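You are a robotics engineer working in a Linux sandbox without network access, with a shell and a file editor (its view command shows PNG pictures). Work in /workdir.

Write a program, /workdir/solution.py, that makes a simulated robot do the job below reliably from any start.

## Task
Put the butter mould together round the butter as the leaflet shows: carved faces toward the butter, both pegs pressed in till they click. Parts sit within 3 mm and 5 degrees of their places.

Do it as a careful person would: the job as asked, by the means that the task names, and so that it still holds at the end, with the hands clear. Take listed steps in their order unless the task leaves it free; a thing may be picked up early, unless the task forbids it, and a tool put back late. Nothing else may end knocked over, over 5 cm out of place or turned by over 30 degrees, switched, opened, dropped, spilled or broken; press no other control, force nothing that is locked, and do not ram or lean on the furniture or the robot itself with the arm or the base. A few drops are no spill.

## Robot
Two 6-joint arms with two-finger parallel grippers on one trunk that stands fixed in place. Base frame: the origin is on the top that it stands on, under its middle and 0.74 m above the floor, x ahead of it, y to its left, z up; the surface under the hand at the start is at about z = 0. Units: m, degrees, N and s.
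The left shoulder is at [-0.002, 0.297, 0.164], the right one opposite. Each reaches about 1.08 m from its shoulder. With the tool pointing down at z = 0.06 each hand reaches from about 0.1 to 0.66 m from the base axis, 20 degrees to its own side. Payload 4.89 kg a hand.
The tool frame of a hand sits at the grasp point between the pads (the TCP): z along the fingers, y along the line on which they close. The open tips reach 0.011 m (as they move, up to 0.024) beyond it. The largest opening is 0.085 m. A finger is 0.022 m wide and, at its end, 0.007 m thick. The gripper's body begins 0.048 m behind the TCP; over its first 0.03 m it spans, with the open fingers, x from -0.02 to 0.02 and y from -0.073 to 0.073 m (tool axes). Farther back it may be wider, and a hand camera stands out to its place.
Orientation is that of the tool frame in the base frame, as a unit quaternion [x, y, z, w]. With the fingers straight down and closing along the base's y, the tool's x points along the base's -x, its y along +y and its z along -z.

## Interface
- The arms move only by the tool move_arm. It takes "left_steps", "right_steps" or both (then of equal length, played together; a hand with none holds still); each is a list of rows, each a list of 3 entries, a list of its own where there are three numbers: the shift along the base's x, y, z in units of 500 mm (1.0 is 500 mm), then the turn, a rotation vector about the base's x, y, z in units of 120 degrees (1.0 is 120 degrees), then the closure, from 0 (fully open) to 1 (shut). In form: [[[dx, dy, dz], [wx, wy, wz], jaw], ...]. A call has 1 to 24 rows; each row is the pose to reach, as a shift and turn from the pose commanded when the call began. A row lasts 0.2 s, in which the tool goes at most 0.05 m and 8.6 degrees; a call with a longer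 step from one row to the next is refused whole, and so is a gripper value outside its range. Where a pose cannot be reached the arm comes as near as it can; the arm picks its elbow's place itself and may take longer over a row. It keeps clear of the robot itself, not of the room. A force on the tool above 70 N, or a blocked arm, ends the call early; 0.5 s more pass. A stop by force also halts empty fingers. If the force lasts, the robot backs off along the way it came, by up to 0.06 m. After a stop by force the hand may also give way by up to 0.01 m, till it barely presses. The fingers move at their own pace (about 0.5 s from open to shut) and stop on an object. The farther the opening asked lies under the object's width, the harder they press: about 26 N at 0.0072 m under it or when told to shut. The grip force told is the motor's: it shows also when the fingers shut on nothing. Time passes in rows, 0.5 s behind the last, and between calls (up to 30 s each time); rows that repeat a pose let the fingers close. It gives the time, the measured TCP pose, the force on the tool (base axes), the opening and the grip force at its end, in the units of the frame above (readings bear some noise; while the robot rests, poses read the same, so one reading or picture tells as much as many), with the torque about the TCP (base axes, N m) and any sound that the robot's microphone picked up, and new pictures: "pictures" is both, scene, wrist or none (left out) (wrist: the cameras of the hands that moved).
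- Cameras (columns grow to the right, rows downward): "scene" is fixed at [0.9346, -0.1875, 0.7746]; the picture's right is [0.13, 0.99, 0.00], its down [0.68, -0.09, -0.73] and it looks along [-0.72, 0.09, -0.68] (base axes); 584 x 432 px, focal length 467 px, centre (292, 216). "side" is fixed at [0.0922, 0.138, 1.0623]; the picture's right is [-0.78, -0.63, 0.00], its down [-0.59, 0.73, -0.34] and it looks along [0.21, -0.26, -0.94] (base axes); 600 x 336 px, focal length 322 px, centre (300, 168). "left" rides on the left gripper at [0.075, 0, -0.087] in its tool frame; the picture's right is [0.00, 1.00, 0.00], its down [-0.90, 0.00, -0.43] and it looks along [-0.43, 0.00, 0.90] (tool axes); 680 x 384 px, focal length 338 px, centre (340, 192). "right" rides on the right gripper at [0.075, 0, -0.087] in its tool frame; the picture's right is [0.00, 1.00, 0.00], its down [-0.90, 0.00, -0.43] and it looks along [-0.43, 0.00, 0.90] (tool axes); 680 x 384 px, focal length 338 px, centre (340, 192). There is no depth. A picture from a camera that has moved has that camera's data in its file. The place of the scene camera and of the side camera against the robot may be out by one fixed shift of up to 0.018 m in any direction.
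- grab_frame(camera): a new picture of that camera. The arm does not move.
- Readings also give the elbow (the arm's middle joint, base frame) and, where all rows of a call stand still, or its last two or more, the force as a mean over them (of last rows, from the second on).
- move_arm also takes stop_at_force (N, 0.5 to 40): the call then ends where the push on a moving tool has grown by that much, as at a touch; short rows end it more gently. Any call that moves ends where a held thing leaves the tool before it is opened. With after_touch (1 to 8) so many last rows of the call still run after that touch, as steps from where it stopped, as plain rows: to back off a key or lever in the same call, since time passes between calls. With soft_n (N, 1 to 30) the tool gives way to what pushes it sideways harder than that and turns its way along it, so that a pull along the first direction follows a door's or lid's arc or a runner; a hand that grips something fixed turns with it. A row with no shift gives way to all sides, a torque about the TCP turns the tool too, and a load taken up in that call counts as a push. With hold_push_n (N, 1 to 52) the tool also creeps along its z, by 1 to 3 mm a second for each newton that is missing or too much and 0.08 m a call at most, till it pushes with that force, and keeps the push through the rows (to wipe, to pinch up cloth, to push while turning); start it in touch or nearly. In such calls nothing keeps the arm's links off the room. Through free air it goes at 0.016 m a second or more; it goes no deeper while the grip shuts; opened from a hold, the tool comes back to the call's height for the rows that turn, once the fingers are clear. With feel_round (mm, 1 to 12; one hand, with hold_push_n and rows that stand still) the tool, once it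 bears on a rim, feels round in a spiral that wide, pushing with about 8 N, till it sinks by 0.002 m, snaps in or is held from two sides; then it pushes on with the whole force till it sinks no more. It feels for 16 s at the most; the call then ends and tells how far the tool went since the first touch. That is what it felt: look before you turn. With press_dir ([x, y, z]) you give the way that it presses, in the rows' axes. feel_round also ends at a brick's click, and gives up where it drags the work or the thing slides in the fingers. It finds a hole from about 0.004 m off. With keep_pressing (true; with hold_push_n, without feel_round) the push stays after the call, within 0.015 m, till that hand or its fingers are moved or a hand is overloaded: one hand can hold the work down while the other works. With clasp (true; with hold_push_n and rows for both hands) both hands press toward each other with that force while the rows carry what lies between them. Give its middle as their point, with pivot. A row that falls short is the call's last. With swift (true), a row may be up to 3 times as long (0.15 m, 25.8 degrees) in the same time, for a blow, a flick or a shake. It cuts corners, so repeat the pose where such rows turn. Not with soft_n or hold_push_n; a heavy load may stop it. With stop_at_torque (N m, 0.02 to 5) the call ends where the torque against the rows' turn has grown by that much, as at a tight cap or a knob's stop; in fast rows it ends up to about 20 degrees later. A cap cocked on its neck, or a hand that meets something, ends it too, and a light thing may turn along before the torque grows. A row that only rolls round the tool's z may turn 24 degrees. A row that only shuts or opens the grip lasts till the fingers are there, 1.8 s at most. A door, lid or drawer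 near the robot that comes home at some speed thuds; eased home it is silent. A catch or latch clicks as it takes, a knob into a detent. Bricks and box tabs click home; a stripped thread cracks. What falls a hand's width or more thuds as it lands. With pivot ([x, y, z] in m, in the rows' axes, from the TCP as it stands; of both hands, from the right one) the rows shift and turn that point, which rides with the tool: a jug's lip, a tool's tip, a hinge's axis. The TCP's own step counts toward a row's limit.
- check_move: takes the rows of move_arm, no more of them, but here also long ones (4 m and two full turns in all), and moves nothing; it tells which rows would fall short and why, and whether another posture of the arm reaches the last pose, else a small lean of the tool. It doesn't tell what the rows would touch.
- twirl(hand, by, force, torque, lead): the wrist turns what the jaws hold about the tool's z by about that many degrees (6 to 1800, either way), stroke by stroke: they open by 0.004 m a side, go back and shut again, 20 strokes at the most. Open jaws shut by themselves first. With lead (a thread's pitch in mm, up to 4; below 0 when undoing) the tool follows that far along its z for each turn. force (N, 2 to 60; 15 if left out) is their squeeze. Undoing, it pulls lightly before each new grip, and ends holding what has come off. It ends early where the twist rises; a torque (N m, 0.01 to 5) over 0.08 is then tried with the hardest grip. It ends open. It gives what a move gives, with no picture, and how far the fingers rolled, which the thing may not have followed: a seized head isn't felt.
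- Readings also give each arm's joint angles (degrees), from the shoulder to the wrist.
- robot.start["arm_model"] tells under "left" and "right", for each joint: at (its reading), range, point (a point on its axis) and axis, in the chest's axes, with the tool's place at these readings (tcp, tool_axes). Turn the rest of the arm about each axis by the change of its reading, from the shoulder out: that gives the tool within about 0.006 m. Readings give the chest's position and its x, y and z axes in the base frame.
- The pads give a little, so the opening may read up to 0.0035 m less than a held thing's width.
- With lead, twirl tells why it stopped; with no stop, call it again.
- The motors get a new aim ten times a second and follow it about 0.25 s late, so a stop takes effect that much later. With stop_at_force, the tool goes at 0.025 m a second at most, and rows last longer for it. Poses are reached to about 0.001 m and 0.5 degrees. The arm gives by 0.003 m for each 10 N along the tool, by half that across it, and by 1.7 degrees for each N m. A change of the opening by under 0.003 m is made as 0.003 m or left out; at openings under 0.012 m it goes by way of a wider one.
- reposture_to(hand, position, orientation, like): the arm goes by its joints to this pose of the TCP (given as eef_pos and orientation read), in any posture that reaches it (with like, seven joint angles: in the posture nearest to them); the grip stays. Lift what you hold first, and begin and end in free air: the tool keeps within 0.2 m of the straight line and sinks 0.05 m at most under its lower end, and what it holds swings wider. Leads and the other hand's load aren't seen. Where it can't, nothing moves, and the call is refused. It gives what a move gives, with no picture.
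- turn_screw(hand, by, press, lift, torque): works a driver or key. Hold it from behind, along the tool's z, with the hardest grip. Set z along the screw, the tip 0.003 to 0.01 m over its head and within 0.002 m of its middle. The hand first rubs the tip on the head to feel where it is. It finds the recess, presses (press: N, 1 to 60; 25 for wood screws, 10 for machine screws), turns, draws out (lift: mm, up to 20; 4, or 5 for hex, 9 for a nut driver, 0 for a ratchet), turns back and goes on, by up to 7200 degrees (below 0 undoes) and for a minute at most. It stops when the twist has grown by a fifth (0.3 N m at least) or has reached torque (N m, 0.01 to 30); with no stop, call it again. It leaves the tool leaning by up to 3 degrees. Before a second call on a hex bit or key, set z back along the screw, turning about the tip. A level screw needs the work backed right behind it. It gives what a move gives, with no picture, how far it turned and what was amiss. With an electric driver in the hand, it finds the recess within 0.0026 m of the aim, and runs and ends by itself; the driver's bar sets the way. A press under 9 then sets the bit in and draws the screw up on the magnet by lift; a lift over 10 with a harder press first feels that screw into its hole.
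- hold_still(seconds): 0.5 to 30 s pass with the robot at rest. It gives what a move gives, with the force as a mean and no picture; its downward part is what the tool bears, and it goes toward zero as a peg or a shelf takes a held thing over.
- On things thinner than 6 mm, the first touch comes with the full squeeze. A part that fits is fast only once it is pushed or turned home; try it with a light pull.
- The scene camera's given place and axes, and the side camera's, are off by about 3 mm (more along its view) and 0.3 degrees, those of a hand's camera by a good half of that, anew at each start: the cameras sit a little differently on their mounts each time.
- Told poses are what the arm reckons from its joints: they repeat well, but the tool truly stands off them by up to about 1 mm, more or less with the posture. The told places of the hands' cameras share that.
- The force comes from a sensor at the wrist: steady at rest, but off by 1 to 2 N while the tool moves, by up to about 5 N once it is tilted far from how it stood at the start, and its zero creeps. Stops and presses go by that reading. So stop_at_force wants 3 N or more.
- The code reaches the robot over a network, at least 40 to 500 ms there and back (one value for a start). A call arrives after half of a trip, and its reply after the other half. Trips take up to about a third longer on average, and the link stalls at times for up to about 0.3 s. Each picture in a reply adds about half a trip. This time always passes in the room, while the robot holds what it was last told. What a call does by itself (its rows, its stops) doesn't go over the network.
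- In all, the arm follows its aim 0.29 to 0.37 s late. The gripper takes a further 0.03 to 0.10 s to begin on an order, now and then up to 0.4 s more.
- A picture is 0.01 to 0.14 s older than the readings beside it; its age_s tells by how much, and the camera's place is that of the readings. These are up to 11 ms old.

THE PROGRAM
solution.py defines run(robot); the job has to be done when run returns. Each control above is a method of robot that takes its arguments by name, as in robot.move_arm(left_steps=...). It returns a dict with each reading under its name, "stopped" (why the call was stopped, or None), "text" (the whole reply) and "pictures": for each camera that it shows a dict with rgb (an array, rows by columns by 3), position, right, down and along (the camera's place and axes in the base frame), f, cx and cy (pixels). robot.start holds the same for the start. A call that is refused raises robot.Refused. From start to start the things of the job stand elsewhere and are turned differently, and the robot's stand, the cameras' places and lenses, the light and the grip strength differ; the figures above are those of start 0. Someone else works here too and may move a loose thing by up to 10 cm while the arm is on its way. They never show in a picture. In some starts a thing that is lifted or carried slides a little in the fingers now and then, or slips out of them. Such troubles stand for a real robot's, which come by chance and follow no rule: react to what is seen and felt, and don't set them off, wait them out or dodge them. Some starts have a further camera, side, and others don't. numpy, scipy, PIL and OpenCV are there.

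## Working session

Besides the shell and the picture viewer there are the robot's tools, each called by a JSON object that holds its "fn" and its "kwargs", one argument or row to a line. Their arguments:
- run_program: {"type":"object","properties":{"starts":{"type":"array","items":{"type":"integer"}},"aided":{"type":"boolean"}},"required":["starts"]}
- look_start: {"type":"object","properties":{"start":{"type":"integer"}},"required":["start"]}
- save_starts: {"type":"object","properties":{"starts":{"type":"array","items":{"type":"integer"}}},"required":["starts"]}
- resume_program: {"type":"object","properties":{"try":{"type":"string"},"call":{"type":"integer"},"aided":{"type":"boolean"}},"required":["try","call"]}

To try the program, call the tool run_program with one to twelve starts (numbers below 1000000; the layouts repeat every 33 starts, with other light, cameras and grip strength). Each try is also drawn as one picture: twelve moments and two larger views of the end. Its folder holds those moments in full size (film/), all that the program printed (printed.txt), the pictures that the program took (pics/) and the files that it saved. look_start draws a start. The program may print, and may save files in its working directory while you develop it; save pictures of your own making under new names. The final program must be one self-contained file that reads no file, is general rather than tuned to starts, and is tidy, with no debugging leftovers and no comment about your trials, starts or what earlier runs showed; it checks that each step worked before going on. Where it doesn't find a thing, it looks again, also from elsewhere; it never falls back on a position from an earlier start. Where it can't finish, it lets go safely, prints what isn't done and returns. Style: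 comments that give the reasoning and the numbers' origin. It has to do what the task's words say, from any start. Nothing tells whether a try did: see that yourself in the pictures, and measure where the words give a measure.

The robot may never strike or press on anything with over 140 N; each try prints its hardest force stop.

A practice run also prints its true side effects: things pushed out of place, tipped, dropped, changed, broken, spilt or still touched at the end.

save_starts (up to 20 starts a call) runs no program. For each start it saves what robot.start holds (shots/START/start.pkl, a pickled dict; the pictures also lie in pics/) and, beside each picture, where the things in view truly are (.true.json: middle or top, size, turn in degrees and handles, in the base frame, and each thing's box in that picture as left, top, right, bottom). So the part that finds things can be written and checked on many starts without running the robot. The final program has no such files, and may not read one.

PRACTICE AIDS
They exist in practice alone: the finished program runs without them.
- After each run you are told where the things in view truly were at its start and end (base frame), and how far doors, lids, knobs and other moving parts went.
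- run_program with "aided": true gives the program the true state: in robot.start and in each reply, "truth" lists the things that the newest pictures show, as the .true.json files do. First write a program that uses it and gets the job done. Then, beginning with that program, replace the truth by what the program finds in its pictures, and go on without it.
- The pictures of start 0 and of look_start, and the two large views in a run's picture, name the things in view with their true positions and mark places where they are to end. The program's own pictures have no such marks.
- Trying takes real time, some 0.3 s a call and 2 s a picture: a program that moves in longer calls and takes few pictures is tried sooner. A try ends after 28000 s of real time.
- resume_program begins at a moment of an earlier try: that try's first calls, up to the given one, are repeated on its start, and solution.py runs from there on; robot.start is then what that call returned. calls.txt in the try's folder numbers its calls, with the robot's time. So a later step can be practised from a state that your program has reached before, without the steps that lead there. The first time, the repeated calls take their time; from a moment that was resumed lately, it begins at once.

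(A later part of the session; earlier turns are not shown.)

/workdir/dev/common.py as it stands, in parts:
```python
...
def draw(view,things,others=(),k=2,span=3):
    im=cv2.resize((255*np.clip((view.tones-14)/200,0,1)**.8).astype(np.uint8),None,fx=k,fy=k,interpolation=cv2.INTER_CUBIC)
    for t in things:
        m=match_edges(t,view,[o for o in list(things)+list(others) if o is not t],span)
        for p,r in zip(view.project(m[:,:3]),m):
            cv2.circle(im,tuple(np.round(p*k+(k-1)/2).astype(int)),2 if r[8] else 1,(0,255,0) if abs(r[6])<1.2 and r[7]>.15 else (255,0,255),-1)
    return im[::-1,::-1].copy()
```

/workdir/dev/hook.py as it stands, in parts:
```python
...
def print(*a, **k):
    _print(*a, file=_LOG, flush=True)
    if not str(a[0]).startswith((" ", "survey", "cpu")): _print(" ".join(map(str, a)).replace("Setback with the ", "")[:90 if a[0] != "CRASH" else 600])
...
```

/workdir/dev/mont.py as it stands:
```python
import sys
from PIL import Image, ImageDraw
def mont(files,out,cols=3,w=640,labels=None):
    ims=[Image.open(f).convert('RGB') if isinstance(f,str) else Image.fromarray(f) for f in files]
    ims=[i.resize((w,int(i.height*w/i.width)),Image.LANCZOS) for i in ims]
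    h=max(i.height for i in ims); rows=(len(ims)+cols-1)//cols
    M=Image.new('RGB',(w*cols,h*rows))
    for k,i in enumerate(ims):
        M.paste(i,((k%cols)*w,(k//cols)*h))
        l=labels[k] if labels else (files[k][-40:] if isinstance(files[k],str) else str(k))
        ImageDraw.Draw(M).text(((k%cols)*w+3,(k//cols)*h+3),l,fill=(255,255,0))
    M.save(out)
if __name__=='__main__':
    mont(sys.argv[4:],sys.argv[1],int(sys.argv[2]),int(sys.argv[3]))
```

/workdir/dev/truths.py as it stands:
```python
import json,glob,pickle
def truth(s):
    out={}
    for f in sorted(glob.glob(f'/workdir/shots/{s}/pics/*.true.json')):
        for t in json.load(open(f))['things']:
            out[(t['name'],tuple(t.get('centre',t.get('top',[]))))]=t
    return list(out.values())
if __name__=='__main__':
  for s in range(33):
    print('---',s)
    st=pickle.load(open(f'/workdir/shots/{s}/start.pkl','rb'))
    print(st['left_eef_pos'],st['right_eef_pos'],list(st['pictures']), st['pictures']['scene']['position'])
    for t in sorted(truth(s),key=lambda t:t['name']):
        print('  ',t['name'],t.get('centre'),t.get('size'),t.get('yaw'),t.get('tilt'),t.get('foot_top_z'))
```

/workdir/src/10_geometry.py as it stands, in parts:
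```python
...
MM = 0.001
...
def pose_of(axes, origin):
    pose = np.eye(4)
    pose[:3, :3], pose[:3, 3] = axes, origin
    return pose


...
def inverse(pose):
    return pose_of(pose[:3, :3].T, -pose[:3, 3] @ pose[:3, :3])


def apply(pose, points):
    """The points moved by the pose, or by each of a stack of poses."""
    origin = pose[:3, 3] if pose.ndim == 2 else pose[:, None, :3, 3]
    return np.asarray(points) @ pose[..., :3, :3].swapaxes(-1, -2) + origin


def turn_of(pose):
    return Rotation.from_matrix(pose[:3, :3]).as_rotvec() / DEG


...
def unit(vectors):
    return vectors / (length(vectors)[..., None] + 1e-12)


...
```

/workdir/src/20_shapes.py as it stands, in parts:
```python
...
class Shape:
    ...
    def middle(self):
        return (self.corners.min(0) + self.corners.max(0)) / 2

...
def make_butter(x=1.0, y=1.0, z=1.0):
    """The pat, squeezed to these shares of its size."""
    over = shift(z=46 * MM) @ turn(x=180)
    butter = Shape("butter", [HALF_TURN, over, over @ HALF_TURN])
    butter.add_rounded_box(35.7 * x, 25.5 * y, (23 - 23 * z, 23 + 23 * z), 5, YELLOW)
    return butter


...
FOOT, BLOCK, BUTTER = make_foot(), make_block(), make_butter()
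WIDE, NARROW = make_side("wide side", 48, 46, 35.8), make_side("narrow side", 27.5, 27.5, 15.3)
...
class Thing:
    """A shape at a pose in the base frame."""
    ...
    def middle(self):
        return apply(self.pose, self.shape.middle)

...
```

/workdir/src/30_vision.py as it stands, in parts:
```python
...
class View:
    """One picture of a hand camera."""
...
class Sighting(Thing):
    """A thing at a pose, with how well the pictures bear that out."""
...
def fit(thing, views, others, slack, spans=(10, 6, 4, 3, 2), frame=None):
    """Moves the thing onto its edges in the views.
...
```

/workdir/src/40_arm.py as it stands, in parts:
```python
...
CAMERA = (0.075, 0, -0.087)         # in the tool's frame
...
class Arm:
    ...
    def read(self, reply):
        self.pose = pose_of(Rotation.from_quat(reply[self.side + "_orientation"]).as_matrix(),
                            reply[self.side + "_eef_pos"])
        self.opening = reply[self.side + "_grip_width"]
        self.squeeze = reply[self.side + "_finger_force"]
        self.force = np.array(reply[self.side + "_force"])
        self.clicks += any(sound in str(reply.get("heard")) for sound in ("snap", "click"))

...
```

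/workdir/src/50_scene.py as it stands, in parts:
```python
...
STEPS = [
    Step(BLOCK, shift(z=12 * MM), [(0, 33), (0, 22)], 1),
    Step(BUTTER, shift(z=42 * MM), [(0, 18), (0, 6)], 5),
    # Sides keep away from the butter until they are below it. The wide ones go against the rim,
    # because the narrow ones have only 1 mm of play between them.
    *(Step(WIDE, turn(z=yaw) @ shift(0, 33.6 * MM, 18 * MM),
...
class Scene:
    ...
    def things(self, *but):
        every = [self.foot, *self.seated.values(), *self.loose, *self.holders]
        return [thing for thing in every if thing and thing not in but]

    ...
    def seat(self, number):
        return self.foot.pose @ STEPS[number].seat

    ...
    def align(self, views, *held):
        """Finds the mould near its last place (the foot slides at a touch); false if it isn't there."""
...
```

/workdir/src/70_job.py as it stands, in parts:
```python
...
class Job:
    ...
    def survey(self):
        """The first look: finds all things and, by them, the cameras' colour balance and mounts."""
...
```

{"fn": "run_program", "kwargs": {
  "starts": [123,73,81,74,29],
  "aided": true
}}

```text
start 123: the program ran to its end; ended at 440 s after 275 calls; force stops 0; side effects: none; picture: runs/035_start123/film.png
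truly, at the start (base frame, m): carved rosette block middle [0.186, -0.207, 0.027], turned 147.0 degrees; cold butter pat middle [0.174, -0.308, 0.035], turned 36.0 degrees; wide mould side middle [0.448, 0.065, 0.057], turned -90.0 degrees; wide mould side middle [0.363, 0.125, 0.057], turned -90.0 degrees; narrow mould side middle [0.448, -0.315, 0.057], turned -90.0 degrees; narrow mould side middle [0.448, -0.415, 0.057], turned -90.0 degrees; mould hoop middle [0.207, 0.099, 0.02], turned 3.0 degrees; butter plunger middle [0.192, -0.069, 0.044], turned 2.0 degrees; locking peg middle [0.34, -0.315, 0.064], turned -90.0 degrees; locking peg middle [0.34, -0.415, 0.064], turned -90.0 degrees; butter mould leaflet middle [0.618, 0.064, 0.133], turned -92.0 degrees; folded green t-shirt middle [0.595, -0.62, 0.031], turned 91.0 degrees; yellow t-shirt middle [0.608, -0.295, 0.032], its own corners (two of the hem, then the upper outer ends) [[0.547, -0.298, 0.002], [0.601, -0.292, 0.001], [0.642, -0.396, 0.001], [0.558, -0.217, 0.001]], the middle of its top edge [0.691, -0.304, 0.003], 19% lying open; folded blue t-shirt middle [0.585, -0.624, 0.01], turned 89.0 degrees; butter mould foot middle [0.35, -0.135, 0.027], turned -90.0 degrees; blue dairy board middle [0.32, -0.135, 0.018], turned -90.0 degrees
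truly, at the end (base frame, m): carved rosette block middle [0.35, -0.135, 0.039], turned 90.0 degrees; cold butter pat middle [0.174, -0.308, 0.035], turned 36.0 degrees; wide mould side middle [0.448, 0.065, 0.057], turned -90.0 degrees; wide mould side middle [0.363, 0.125, 0.057], turned -90.0 degrees; narrow mould side middle [0.448, -0.315, 0.057], turned -90.0 degrees; narrow mould side middle [0.448, -0.415, 0.057], turned -90.0 degrees; mould hoop middle [0.207, 0.099, 0.02], turned 3.0 degrees; butter plunger middle [0.192, -0.069, 0.044], turned 2.0 degrees; locking peg middle [0.34, -0.315, 0.064], turned -90.0 degrees; locking peg middle [0.34, -0.415, 0.064], turned -90.0 degrees; blue dairy board middle [0.32, -0.135, 0.018], turned -90.0 degrees; butter mould foot middle [0.35, -0.135, 0.027], turned -90.0 degrees; yellow t-shirt middle [0.608, -0.295, 0.032], its own corners (two of the hem, then the upper outer ends) [[0.547, -0.298, 0.002], [0.601, -0.292, 0.001], [0.642, -0.396, 0.001], [0.558, -0.217, 0.001]], the middle of its top edge [0.691, -0.304, 0.003], 19% lying open
left 52.0 1.8 50.8:1x1.9 51.3:1x1.1 52.8:38x0.1 stops [] F by 10 [0.3 0.  0.1 0. ]
left 52.0 2.1 50.8:3x2.6 52.5:23x0.1 52.8:14x0.1 stops [] F by 10 [0.5 0.1 0.1 0.4]
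left 52.0 2.4 50.5:13x2.3 52.5:7x0.0 stops [12] F by 10 [2.6 0.5]

start 73: the program ran to its end; ended at 593 s after 278 calls; force stops 0; side effects: none; picture: runs/035_start73/film.png
truly, at the start (base frame, m): carved rosette block middle [0.171, -0.239, 0.027], turned -70.0 degrees; cold butter pat middle [0.275, -0.449, 0.035], turned 117.0 degrees; wide mould side middle [0.448, 0.065, 0.057], turned -90.0 degrees; wide mould side middle [0.363, 0.125, 0.057], turned -90.0 degrees; narrow mould side middle [0.448, -0.315, 0.057], turned -90.0 degrees; narrow mould side middle [0.448, -0.415, 0.057], turned -90.0 degrees; mould hoop middle [0.203, 0.147, 0.02], turned 105.0 degrees; butter plunger middle [0.232, -0.061, 0.044], turned 169.0 degrees; locking peg middle [0.34, -0.315, 0.064], turned -90.0 degrees; locking peg middle [0.34, -0.415, 0.064], turned -90.0 degrees; butter mould leaflet middle [0.625, 0.101, 0.133], turned -93.0 degrees; folded green t-shirt middle [0.595, -0.62, 0.031], turned 91.0 degrees; folded blue t-shirt middle [0.585, -0.624, 0.01], turned 89.0 degrees; yellow t-shirt middle [0.608, -0.295, 0.032], its own corners (two of the hem, then the upper outer ends) [[0.547, -0.298, 0.002], [0.601, -0.292, 0.001], [0.642, -0.396, 0.001], [0.558, -0.217, 0.001]], the middle of its top edge [0.691, -0.304, 0.003], 19% lying open; butter mould foot middle [0.35, -0.135, 0.027], turned -90.0 degrees; blue dairy board middle [0.32, -0.135, 0.018], turned -90.0 degrees
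truly, at the end (base frame, m): carved rosette block middle [0.35, -0.135, 0.039], turned -90.0 degrees; cold butter pat middle [0.274, -0.448, 0.035], turned 117.0 degrees; wide mould side middle [0.448, 0.065, 0.057], turned -90.0 degrees; wide mould side middle [0.363, 0.125, 0.057], turned -90.0 degrees; narrow mould side middle [0.448, -0.315, 0.057], turned -90.0 degrees; narrow mould side middle [0.448, -0.415, 0.057], turned -90.0 degrees; mould hoop middle [0.203, 0.147, 0.02], turned 105.0 degrees; butter plunger middle [0.232, -0.061, 0.044], turned 169.0 degrees; locking peg middle [0.34, -0.315, 0.064], turned -90.0 degrees; locking peg middle [0.34, -0.415, 0.064], turned -90.0 degrees; blue dairy board middle [0.32, -0.135, 0.018], turned -90.0 degrees; butter mould foot middle [0.35, -0.135, 0.027], turned -90.0 degrees; folded green t-shirt middle [0.595, -0.62, 0.031], turned 91.0 degrees; folded blue t-shirt middle [0.585, -0.624, 0.01], turned 89.0 degrees; yellow t-shirt middle [0.608, -0.295, 0.032], its own corners (two of the hem, then the upper outer ends) [[0.547, -0.298, 0.002], [0.601, -0.292, 0.001], [0.642, -0.396, 0.001], [0.558, -0.217, 0.001]], the middle of its top edge [0.691, -0.304, 0.003], 19% lying open
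right 72.0 1.8 70.7:19x1.5 71.2:21x1.0 stops [] F by 10 [1.3 1.1 1.3 1.3]
right 72.0 2.1 70.7:11x1.5 71.2:9x1.1 72.8:20x0.1 stops [] F by 10 [1.2 1.4 0.1 0. ]
right 72.0 2.4 70.4:8x2.0 70.7:5x1.4 71.2:1x1.3 72.4:6x0.1 stops [] F by 10 [1.6 0.9]

start 81: the program ran to its end; ended at 496 s after 275 calls; force stops 0; side effects: none; picture: runs/035_start81/film.png
truly, at the start (base frame, m): carved rosette block middle [0.21, -0.215, 0.027], turned -90.0 degrees; cold butter pat middle [0.216, -0.319, 0.035], turned -90.0 degrees; wide mould side middle [0.448, 0.065, 0.057], turned -90.0 degrees; wide mould side middle [0.363, 0.125, 0.057], turned -90.0 degrees; narrow mould side middle [0.448, -0.315, 0.057], turned -90.0 degrees; narrow mould side middle [0.448, -0.415, 0.057], turned -90.0 degrees; mould hoop middle [0.185, 0.127, 0.02], turned 112.0 degrees; butter plunger middle [0.162, -0.058, 0.044], turned -73.0 degrees; locking peg middle [0.34, -0.315, 0.064], turned -90.0 degrees; locking peg middle [0.34, -0.415, 0.064], turned -90.0 degrees; butter mould leaflet middle [0.613, 0.018, 0.133], turned -87.0 degrees; butter mould foot middle [0.35, -0.135, 0.027], turned -90.0 degrees; blue dairy board middle [0.32, -0.135, 0.018], turned -90.0 degrees; yellow t-shirt middle [0.608, -0.295, 0.032], its own corners (two of the hem, then the upper outer ends) [[0.547, -0.298, 0.002], [0.601, -0.293, 0.001], [0.642, -0.396, 0.001], [0.558, -0.217, 0.001]], the middle of its top edge [0.691, -0.304, 0.003], 19% lying open; folded green t-shirt middle [0.595, -0.62, 0.031], turned 91.0 degrees; folded blue t-shirt middle [0.585, -0.624, 0.01], turned 89.0 degrees
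truly, at the end (base frame, m): carved rosette block middle [0.35, -0.135, 0.039], turned -90.0 degrees; cold butter pat middle [0.216, -0.319, 0.035], turned -90.0 degrees; wide mould side middle [0.448, 0.065, 0.057], turned -90.0 degrees; wide mould side middle [0.363, 0.125, 0.057], turned -90.0 degrees; narrow mould side middle [0.448, -0.315, 0.057], turned -90.0 degrees; narrow mould side middle [0.448, -0.415, 0.057], turned -90.0 degrees; mould hoop middle [0.185, 0.127, 0.02], turned 112.0 degrees; butter plunger middle [0.162, -0.058, 0.044], turned -73.0 degrees; locking peg middle [0.34, -0.315, 0.064], turned -90.0 degrees; locking peg middle [0.34, -0.415, 0.064], turned -90.0 degrees; blue dairy board middle [0.32, -0.135, 0.018], turned -90.0 degrees; butter mould foot middle [0.35, -0.135, 0.027], turned -90.0 degrees; yellow t-shirt middle [0.608, -0.295, 0.032], its own corners (two of the hem, then the upper outer ends) [[0.547, -0.298, 0.002], [0.601, -0.293, 0.001], [0.642, -0.396, 0.001], [0.558, -0.217, 0.001]], the middle of its top edge [0.691, -0.304, 0.003], 19% lying open
left 52.0 1.8 50.8:1x1.6 51.2:1x1.7 52.8:38x0.1 stops [] F by 10 [0.4 0.1 0.  0.1]
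left 52.0 2.1 50.8:2x2.0 52.4:38x0.0 stops [] F by 10 [0.4 0.  0.  0.1]
left 52.0 2.4 50.4:20x2.6 stops [] F by 10 [2.6 2.7]

start 74: the program ran to its end; ended at 521 s after 275 calls; force stops 0; side effects: none; picture: runs/035_start74/film.png
truly, at the start (base frame, m): carved rosette block middle [0.187, -0.205, 0.027], turned -95.0 degrees; cold butter pat middle [0.255, -0.355, 0.035], turned 122.0 degrees; wide mould side middle [0.448, 0.065, 0.057], turned -90.0 degrees; wide mould side middle [0.363, 0.125, 0.057], turned -90.0 degrees; narrow mould side middle [0.448, -0.315, 0.057], turned -90.0 degrees; narrow mould side middle [0.448, -0.415, 0.057], turned -90.0 degrees; mould hoop middle [0.212, 0.129, 0.02], turned -140.0 degrees; butter plunger middle [0.229, -0.057, 0.044], turned -137.0 degrees; locking peg middle [0.34, -0.315, 0.064], turned -90.0 degrees; locking peg middle [0.34, -0.415, 0.064], turned -90.0 degrees; butter mould leaflet middle [0.608, 0.143, 0.133], turned -92.0 degrees; butter mould foot middle [0.35, -0.135, 0.027], turned -90.0 degrees; blue dairy board middle [0.32, -0.135, 0.018], turned -90.0 degrees; yellow t-shirt middle [0.608, -0.295, 0.032], its own corners (two of the hem, then the upper outer ends) [[0.547, -0.298, 0.002], [0.601, -0.293, 0.001], [0.642, -0.396, 0.001], [0.558, -0.217, 0.001]], the middle of its top edge [0.691, -0.304, 0.003], 19% lying open; folded green t-shirt middle [0.595, -0.62, 0.031], turned 91.0 degrees; folded blue t-shirt middle [0.585, -0.624, 0.01], turned 89.0 degrees
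truly, at the end (base frame, m): carved rosette block middle [0.35, -0.135, 0.039], turned -90.0 degrees; cold butter pat middle [0.255, -0.354, 0.035], turned 122.0 degrees; wide mould side middle [0.448, 0.065, 0.057], turned -90.0 degrees; wide mould side middle [0.363, 0.125, 0.057], turned -90.0 degrees; narrow mould side middle [0.448, -0.315, 0.057], turned -90.0 degrees; narrow mould side middle [0.448, -0.415, 0.057], turned -90.0 degrees; mould hoop middle [0.212, 0.129, 0.02], turned -140.0 degrees; butter plunger middle [0.229, -0.057, 0.044], turned -137.0 degrees; locking peg middle [0.34, -0.315, 0.064], turned -90.0 degrees; locking peg middle [0.34, -0.415, 0.064], turned -90.0 degrees; blue dairy board middle [0.32, -0.135, 0.018], turned -90.0 degrees; butter mould foot middle [0.35, -0.135, 0.027], turned -90.0 degrees; yellow t-shirt middle [0.608, -0.295, 0.032], its own corners (two of the hem, then the upper outer ends) [[0.547, -0.298, 0.002], [0.601, -0.293, 0.001], [0.642, -0.396, 0.001], [0.558, -0.217, 0.001]], the middle of its top edge [0.691, -0.304, 0.003], 19% lying open; folded green t-shirt middle [0.595, -0.62, 0.031], turned 91.0 degrees; folded blue t-shirt middle [0.585, -0.624, 0.01], turned 89.0 degrees
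left 52.0 1.8 50.8:14x1.9 51.2:16x1.2 52.8:10x0.1 stops [] F by 10 [0.2 1.3 1.5 1.5]
left 52.0 2.1 50.5:1x2.7 50.8:8x2.1 51.2:3x1.5 52.5:28x0.0 stops [] F by 10 [2.  0.4 0.  0.1]
left 52.0 2.4 50.5:3x2.5 52.5:17x0.0 stops [] F by 10 [0.8 0. ]

start 29: the program ran to its end; ended at 540 s after 275 calls; force stops 0; side effects: none; picture: runs/035_start29/film.png
truly, at the start (base frame, m): carved rosette block middle [0.207, -0.183, 0.027], turned 77.0 degrees; cold butter pat middle [0.192, -0.288, 0.035], turned 104.0 degrees; wide mould side middle [0.448, 0.115, 0.057], turned -90.0 degrees; wide mould side middle [0.363, 0.175, 0.057], turned -90.0 degrees; narrow mould side middle [0.448, -0.265, 0.057], turned -90.0 degrees; narrow mould side middle [0.448, -0.365, 0.057], turned -90.0 degrees; mould hoop middle [0.207, 0.142, 0.02], turned -34.0 degrees; butter plunger middle [0.183, -0.018, 0.044], turned -146.0 degrees; locking peg middle [0.34, -0.265, 0.064], turned -90.0 degrees; locking peg middle [0.34, -0.365, 0.064], turned -90.0 degrees; butter mould leaflet middle [0.622, 0.163, 0.133], turned -93.0 degrees; yellow t-shirt middle [0.608, -0.245, 0.032], its own corners (two of the hem, then the upper outer ends) [[0.547, -0.248, 0.002], [0.601, -0.242, 0.001], [0.642, -0.346, 0.001], [0.558, -0.167, 0.001]], the middle of its top edge [0.691, -0.254, 0.003], 19% lying open; folded green t-shirt middle [0.595, -0.57, 0.031], turned 91.0 degrees; folded blue t-shirt middle [0.585, -0.574, 0.01], turned 89.0 degrees; butter mould foot middle [0.35, -0.085, 0.027], turned -90.0 degrees; blue dairy board middle [0.32, -0.085, 0.018], turned -90.0 degrees
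truly, at the end (base frame, m): carved rosette block middle [0.35, -0.085, 0.039], turned 90.0 degrees; cold butter pat middle [0.192, -0.288, 0.035], turned 104.0 degrees; wide mould side middle [0.448, 0.115, 0.057], turned -90.0 degrees; wide mould side middle [0.363, 0.175, 0.057], turned -90.0 degrees; narrow mould side middle [0.448, -0.265, 0.057], turned -90.0 degrees; narrow mould side middle [0.448, -0.365, 0.057], turned -90.0 degrees; mould hoop middle [0.207, 0.142, 0.02], turned -34.0 degrees; butter plunger middle [0.183, -0.018, 0.044], turned -146.0 degrees; locking peg middle [0.34, -0.265, 0.064], turned -90.0 degrees; locking peg middle [0.34, -0.365, 0.064], turned -90.0 degrees; blue dairy board middle [0.32, -0.085, 0.018], turned -90.0 degrees; butter mould foot middle [0.35, -0.085, 0.027], turned -90.0 degrees; yellow t-shirt middle [0.608, -0.245, 0.032], its own corners (two of the hem, then the upper outer ends) [[0.547, -0.248, 0.002], [0.601, -0.242, 0.001], [0.642, -0.346, 0.001], [0.558, -0.167, 0.001]], the middle of its top edge [0.691, -0.254, 0.003], 19% lying open
left 52.0 1.8 50.9:2x1.7 51.2:4x1.5 52.8:34x0.1 stops [] F by 10 [0.8 0.3 0.1 0.1]
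left 52.0 2.1 50.9:6x2.2 52.5:20x0.0 52.8:14x0.0 stops [] F by 10 [0.8 0.  0.5 0. ]
left 52.0 2.4 51.2:1x0.1 52.5:19x0.0 stops [0] F by 10 [0. 0.]
```

```bash
cd /workdir
P=runs/027_start123/pics; python dev/mont.py /tmp/a.png 5 380 $(for n in 371_left 377_left 384_left 401_right 419_right 423_right 432_right 446_right 450_right 459_left 468_left 475_left 485_left 503_right 514_right 519_right 528_right 549_left 558_left 567_left 587_right 595_right 607_right 618_right 633_right 642_right 657_right 678_right 698_left 708_left; do echo $P/$n.png; done)
```

```text
(no output)
```

View /tmp/a.png

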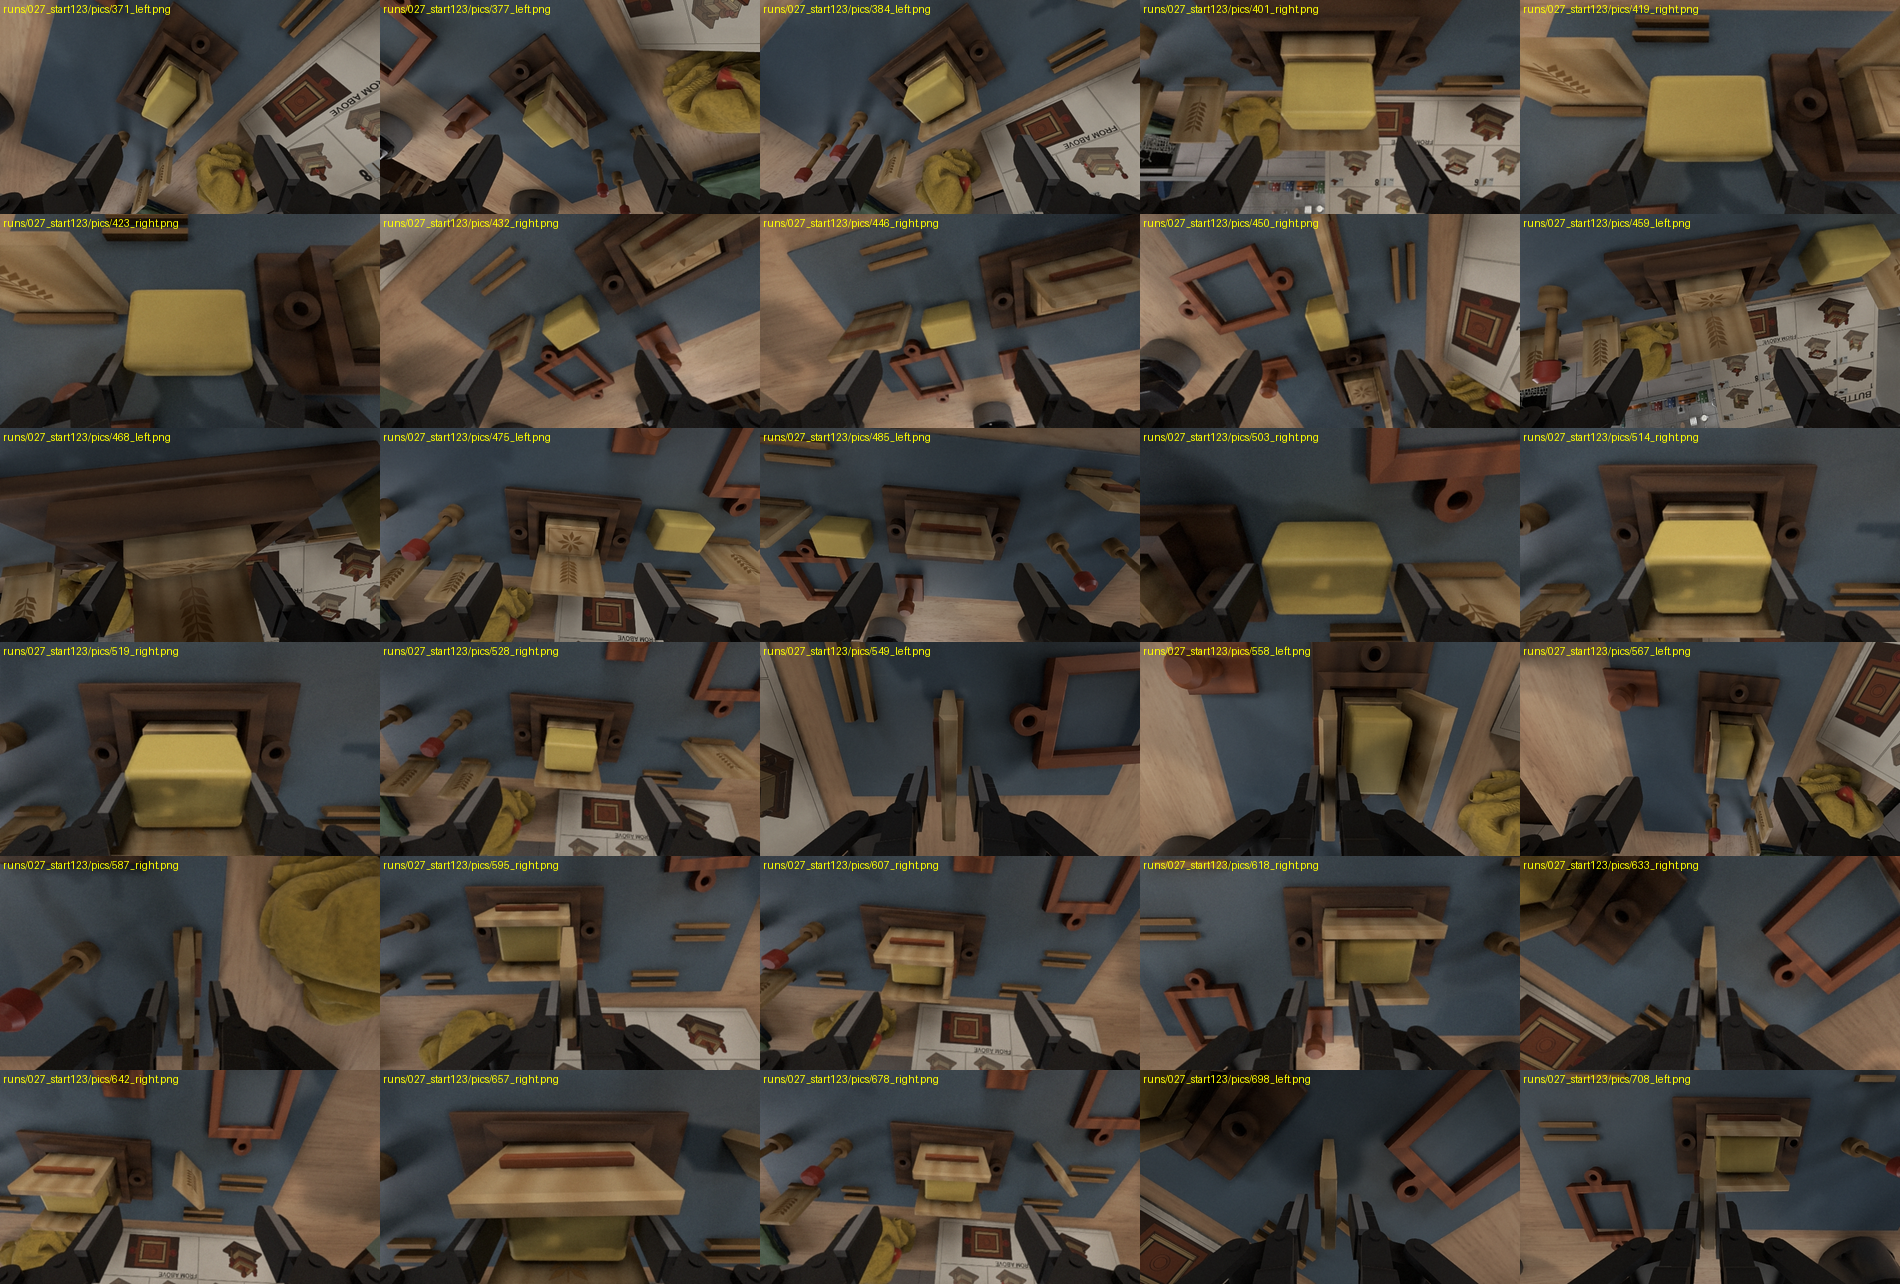

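```bash
cd /workdir; cat dev/common.py | head -50; cat dev/st.py; sed -n '/def add_rounded_box/,/^$/p' src/20_shapes.py
```

```text
import sys,glob,pickle,json,os
sys.path.insert(0,'/workdir/dev')
from mont import mont
from truths import truth
for f in sorted(glob.glob('/workdir/src/*.py')): exec(compile(open(f).read(),f,'exec'))
np.set_printoptions(precision=2,suppress=True,linewidth=170)
NAMES={'carved rosette block':BLOCK,'cold butter pat':BUTTER,'wide mould side':WIDE,'narrow mould side':NARROW,'mould hoop':HOOP,'butter plunger':PLUNGER,'locking peg':PEG,'butter mould foot':FOOT}
def true_things(tr):
    out=[]
    for t in tr:
        if t['name'] in NAMES:
            sh=NAMES[t['name']]; m=sh.middle.copy(); m[2]=t['size'][2]/2
            th=Thing(sh,shift(*t['centre'])@turn(z=t['yaw'])@shift(*-m)); th.tilt=t['tilt']; out.append(th)
    return out
def load_views(f):
    S=pickle.load(open(f,'rb')); cams={'left':Camera(),'right':Camera()}; V=[]
    for v in S:
        tool=np.eye(4); tool[:3,:3]=v['tR']; tool[:3,3]=v['tp']
        w=View(v,cams[v['side']],tool,v['w']); w.tag=v['tag']; w.side=v['side']; V.append(w)
    for k,c in cams.items(): c.balance([v for v in V if v.side==k and v.tag=='survey'])
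    return V,cams
def draw(view,things,others=(),k=2,span=3):
    im=cv2.resize((255*np.clip((view.tones-14)/200,0,1)**.8).astype(np.uint8),None,fx=k,fy=k,interpolation=cv2.INTER_CUBIC)
    for t in things:
        m=match_edges(t,view,[o for o in list(things)+list(others) if o is not t],span)
        for p,r in zip(view.project(m[:,:3]),m):
            cv2.circle(im,tuple(np.round(p*k+(k-1)/2).astype(int)),2 if r[8] else 1,(0,255,0) if abs(r[6])<1.2 and r[7]>.15 else (255,0,255),-1)
    return im[::-1,::-1].copy()
# offline: job,V = restore('017_start7', 38)
import sys,time; _argv=sys.argv; sys.argv=['x']
exec(open('/workdir/dev/fits.py').read()); sys.argv=_argv
np.set_printoptions(precision=1,suppress=True,linewidth=170)
_C={}
def restore(run,k):
    run=sorted(glob.glob('/workdir/runs/'+run))[-1]
    class R: start=pickle.load(open('/workdir/shots/0/start.pkl','rb'))
    job=Job(R); s=pickle.load(open(run+'/states.pkl','rb'))[k]; sc=job.scene
    sc.board=Thing(BOARD,s['board']); sc.foot=Thing(FOOT,s['foot'])
    sc.holders=[Thing(HOLDERS[SH[n]],p) for n,p in s['holders']]; sc.loose=[Thing(SH[n],p) for n,p in s['loose']]
    sc.seated={k:Thing(STEPS[k].shape,sc.seat(k)) for k in s['seated']}; job.clicked=s['clicked']; job.unchecked=s['unchecked']
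    for a,(g,m) in zip(job.arms,s['cams']): a.camera.gain,a.camera.mount=g,m
    job.shot=s['shot']; job.dir=run
    return job
def views_of(job):
    if job.dir not in _C: _C[job.dir]=load_run(job.dir)
    return _C[job.dir]
def show(views,things,others=(),out='/tmp/a.png',cols=2,w=800):
    mont([draw(v,things,others) for v in views],out,cols,w,[v.tag for v in views])
def plan(job,part,number,n=2):
    t=time.time(); step=STEPS[number]; seats=[Goal(step.seat,s,step.way,True) for s in step.shape.alike]; pl=Planner(job.scene,job.arms,part,seats,0)
    for i,goals in enumerate(pl.stages()):
        ms=sorted([m for a in job.arms for m in pl.moves(a,part.pose,goals,8)],key=lambda m:m.cost)
        for m in ms[:n]:
            end=job.tool_at(m.goal,inverse(m.grip),(0,0))
            print(f"  stage {i} ({len(goals)}) {m.arm.side} cost {m.cost:.1f} w{m.width/MM:.0f}/{m.opening/MM:.0f} tip", apply(m.grip,(0,0,tip_reach(m.width)))/MM, f"lean {angle_between((part.pose @ m.path[0])[:3,2],(0,0,-1)):.0f}>{angle_between(end[:3,2],(0,0,-1)):.0f}",m.goal.stance[2,:3],'SCOOP'*(len(m.path)>1),f'{time.time()-t:.0f}s')
        if ms: return ms
    print('  none',f'{time.time()-t:.0f}s')
    sl=list(pl.slides()); print('  slides',len(sl),f'{time.time()-t:.0f}s')
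    for arm,tools in itertools.islice(pl.pushes(),1):
        end=tools[-1]@inverse(tools[0])@part.pose; print('  push',arm.side,apply(end,part.shape.middle)/MM,round(yaw_of(end)),pl.onward(end),f'{time.time()-t:.0f}s'); part.pose=end
    def add_rounded_box(self, half_x, half_y, heights, radius, colour):
        rings = [rectangle(half_x - radius, half_y - radius, z) for z in np.add(heights, (radius, -radius))]
        ball = unit(np.array(list(itertools.product((-1, 0, 1), repeat=3)))) * radius * MM
        self.add_solid((np.vstack(rings)[:, None] + ball).reshape(-1, 3), colour)
        self.add_outlines(rings, radius)
```

```bash
cd /workdir; cat > dev/frompics.py <<'E'
# offline: views from a run's pics/ (no hook needed). job = surveyed('027_start123'); v = view(job,'371_left')
exec(open('/workdir/dev/common.py').read())
from PIL import Image
def view(job,name,opening=0.085):
    p=json.load(open(f'{job.dir}/pics/{name}.json')); p['rgb']=np.array(Image.open(f'{job.dir}/pics/{name}.png').convert('RGB'))
    cam=pose_of(np.transpose([p[a] for a in ('right','down','along')]),p['position'])
    rel=pose_of(np.transpose([[0,1,0],unit(np.array([-.903,0,-.43])),unit(np.array([-.43,0,.903]))]),CAMERA)
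    v=View(p,job.arms['left' in name].camera,cam@inverse(rel),opening); v.tag=name; return v
def surveyed(run):
    class R: start=pickle.load(open('/workdir/shots/0/start.pkl','rb'))
    job=Job(R); job.dir='/workdir/runs/'+run
    names=sorted((os.path.basename(f)[:-4] for f in glob.glob(job.dir+'/pics/*.png') if '/000_' not in f),key=lambda n:int(n.split('_')[0]))
    job.names=names; job.tour=lambda:[view(job,n) for n in names[:10]]
    job.survey(); return job
E
cat > /tmp/t.py <<'E'
exec(open('/workdir/dev/frompics.py').read())
job=surveyed('027_start123'); sc=job.scene
print(job.names[50:72])
sc.loose=[p for p in sc.loose if p.shape not in (BLOCK,BUTTER)]
sc.loose.remove(min((p for p in sc.loose if p.shape is WIDE),key=lambda p:p.middle[1]))
for names,steps in ((('337_left','340_left'),2),(('371_left','374_left'),3),(('377_left','380_left','384_left','388_left'),3),(('528_right','531_right'),3),(('567_left','570_left'),4)):
    sc.seated={k:Thing(STEPS[k].shape,sc.seat(k)) for k in range(steps)}
    V=[view(job,n) for n in names]; print(names,sc.align(V))
    b=sc.seated[1]; others=sc.things(b)
    for s in ((1,1,1),(1,.95,1),(1,.9,1),(.96,.95,1),(1,.95,1.04)):
        sh=make_butter(*s); old=Sighting(sh,b.pose,V,others); new=fit(Thing(sh,b.pose),V,others,(3,3,1,3,3,5),(16,10,6,4,3))
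        d=inverse(b.pose)@new.pose
        print('  ',s,f'old e{old.edge_share:.2f} c{old.colour_share:.2f} n{old.seen:.0f} new e{new.edge_share:.2f} q{new.quality:.2f}',(apply(d,BUTTER.middle)-BUTTER.middle)/MM,turn_of(d))
    if names[0]=='377_left': mont([draw(v,[b],others,3)[300:900,600:1400] for v in V],'/tmp/a.png',2,700,list(names))
E
timeout 550 python /tmp/t.py
```

```text
['303_left', '323_left', '328_left', '337_left', '340_left', '344_left', '348_left', '353_left', '357_left', '361_left', '371_left', '374_left', '377_left', '380_left', '384_left', '388_left', '397_right', '401_right', '406_right', '419_right', '423_right', '432_right']
('337_left', '340_left') True
   (1, 1, 1) old e0.53 c0.99 n124 new e0.58 q0.58 [ 0.83  0.52 -0.23] [1.74 1.25 0.33]
   (1, 0.95, 1) old e0.63 c1.00 n120 new e0.77 q0.77 [0.25 0.97 1.18] [ 1.77  0.13 -0.03]
   (1, 0.9, 1) old e0.50 c1.00 n116 new e0.80 q0.80 [0.08 1.36 1.51] [-0.7  -0.03 -0.86]
   (0.96, 0.95, 1) old e0.49 c1.00 n116 new e0.71 q0.71 [-1.    1.06  1.02] [ 1.52  0.07 -0.31]
   (1, 0.95, 1.04) old e0.63 c1.00 n120 new e0.73 q0.73 [0.35 1.18 0.4 ] [ 2.5  -0.28  0.1 ]
('371_left', '374_left') True
   (1, 1, 1) old e0.53 c0.99 n95 new e0.61 q0.61 [1.02 1.32 0.5 ] [ 4.21 -1.6   1.98]
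   (1, 0.95, 1) old e0.54 c0.99 n93 new e0.81 q0.81 [0.61 1.27 1.38] [ 2.4  -0.27 -0.04]
   (1, 0.9, 1) old e0.45 c1.00 n89 new e0.87 q0.87 [-0.11  1.11  2.39] [-1.53  0.11 -0.71]
   (0.96, 0.95, 1) old e0.40 c1.00 n89 new e0.74 q0.74 [-1.29  1.23  1.08] [ 2.42  0.53 -0.14]
   (1, 0.95, 1.04) old e0.61 c0.99 n93 new e0.86 q0.86 [0.57 1.33 0.67] [ 2.82 -0.18 -0.08]
('377_left', '380_left', '384_left', '388_left') True
   (1, 1, 1) old e0.54 c0.99 n196 new e0.71 q0.71 [-0.02  1.22  0.67] [ 8.05 -0.13 -0.99]
   (1, 0.95, 1) old e0.52 c0.99 n191 new e0.82 q0.82 [-0.08  1.23  1.45] [ 2.91  0.05 -0.76]
   (1, 0.9, 1) old e0.47 c1.00 n183 new e0.88 q0.88 [-0.21  0.91  2.56] [-1.48  0.24 -0.6 ]
   (0.96, 0.95, 1) old e0.41 c0.99 n184 new e0.69 q0.69 [-1.28  1.24  1.41] [ 2.97  0.39 -0.79]
   (1, 0.95, 1.04) old e0.63 c0.99 n191 new e0.84 q0.84 [-0.01  1.34  0.88] [ 3.3   0.   -0.86]
('528_right', '531_right') True
   (1, 1, 1) old e0.57 c0.99 n124 new e0.72 q0.72 [ 0.18 -2.32 -0.24] [-1.26 -1.21 -0.96]
   (1, 0.95, 1) old e0.37 c1.00 n120 new e0.91 q0.91 [-0.08 -2.53  0.33] [-0.44 -0.21 -0.74]
   (1, 0.9, 1) old e0.51 c1.00 n116 new e0.71 q0.71 [-0.26 -3.54  0.82] [ 0.32  0.45 -0.27]
   (0.96, 0.95, 1) old e0.14 c1.00 n116 new e0.75 q0.75 [-1.72 -2.43  0.34] [-0.13  0.35 -0.7 ]
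   (1, 0.95, 1.04) old e0.39 c0.99 n120 new e0.92 q0.92 [ 0.06 -2.71 -0.4 ] [-0.86 -0.6  -0.94]
('567_left', '570_left') True
   (1, 1, 1) old e0.67 c0.95 n70 new e0.84 q0.84 [ 0.57 -1.82 -1.3 ] [ 2.25 -1.53  0.59]
   (1, 0.95, 1) old e0.60 c0.96 n75 new e0.94 q0.94 [ 0.03 -1.53 -0.16] [ 0.82  0.06 -0.13]
   (1, 0.9, 1) old e0.68 c0.97 n76 new e0.87 q0.87 [-0.52 -1.14  1.2 ] [ 0.37  1.62 -0.26]
   (0.96, 0.95, 1) old e0.35 c0.96 n70 new e0.74 q0.74 [-1.47 -1.51 -0.21] [ 0.85  0.   -0.06]
   (1, 0.95, 1.04) old e0.64 c0.96 n76 new e0.91 q0.91 [ 0.21 -1.38 -0.74] [ 1.55 -0.42 -0.04]
```

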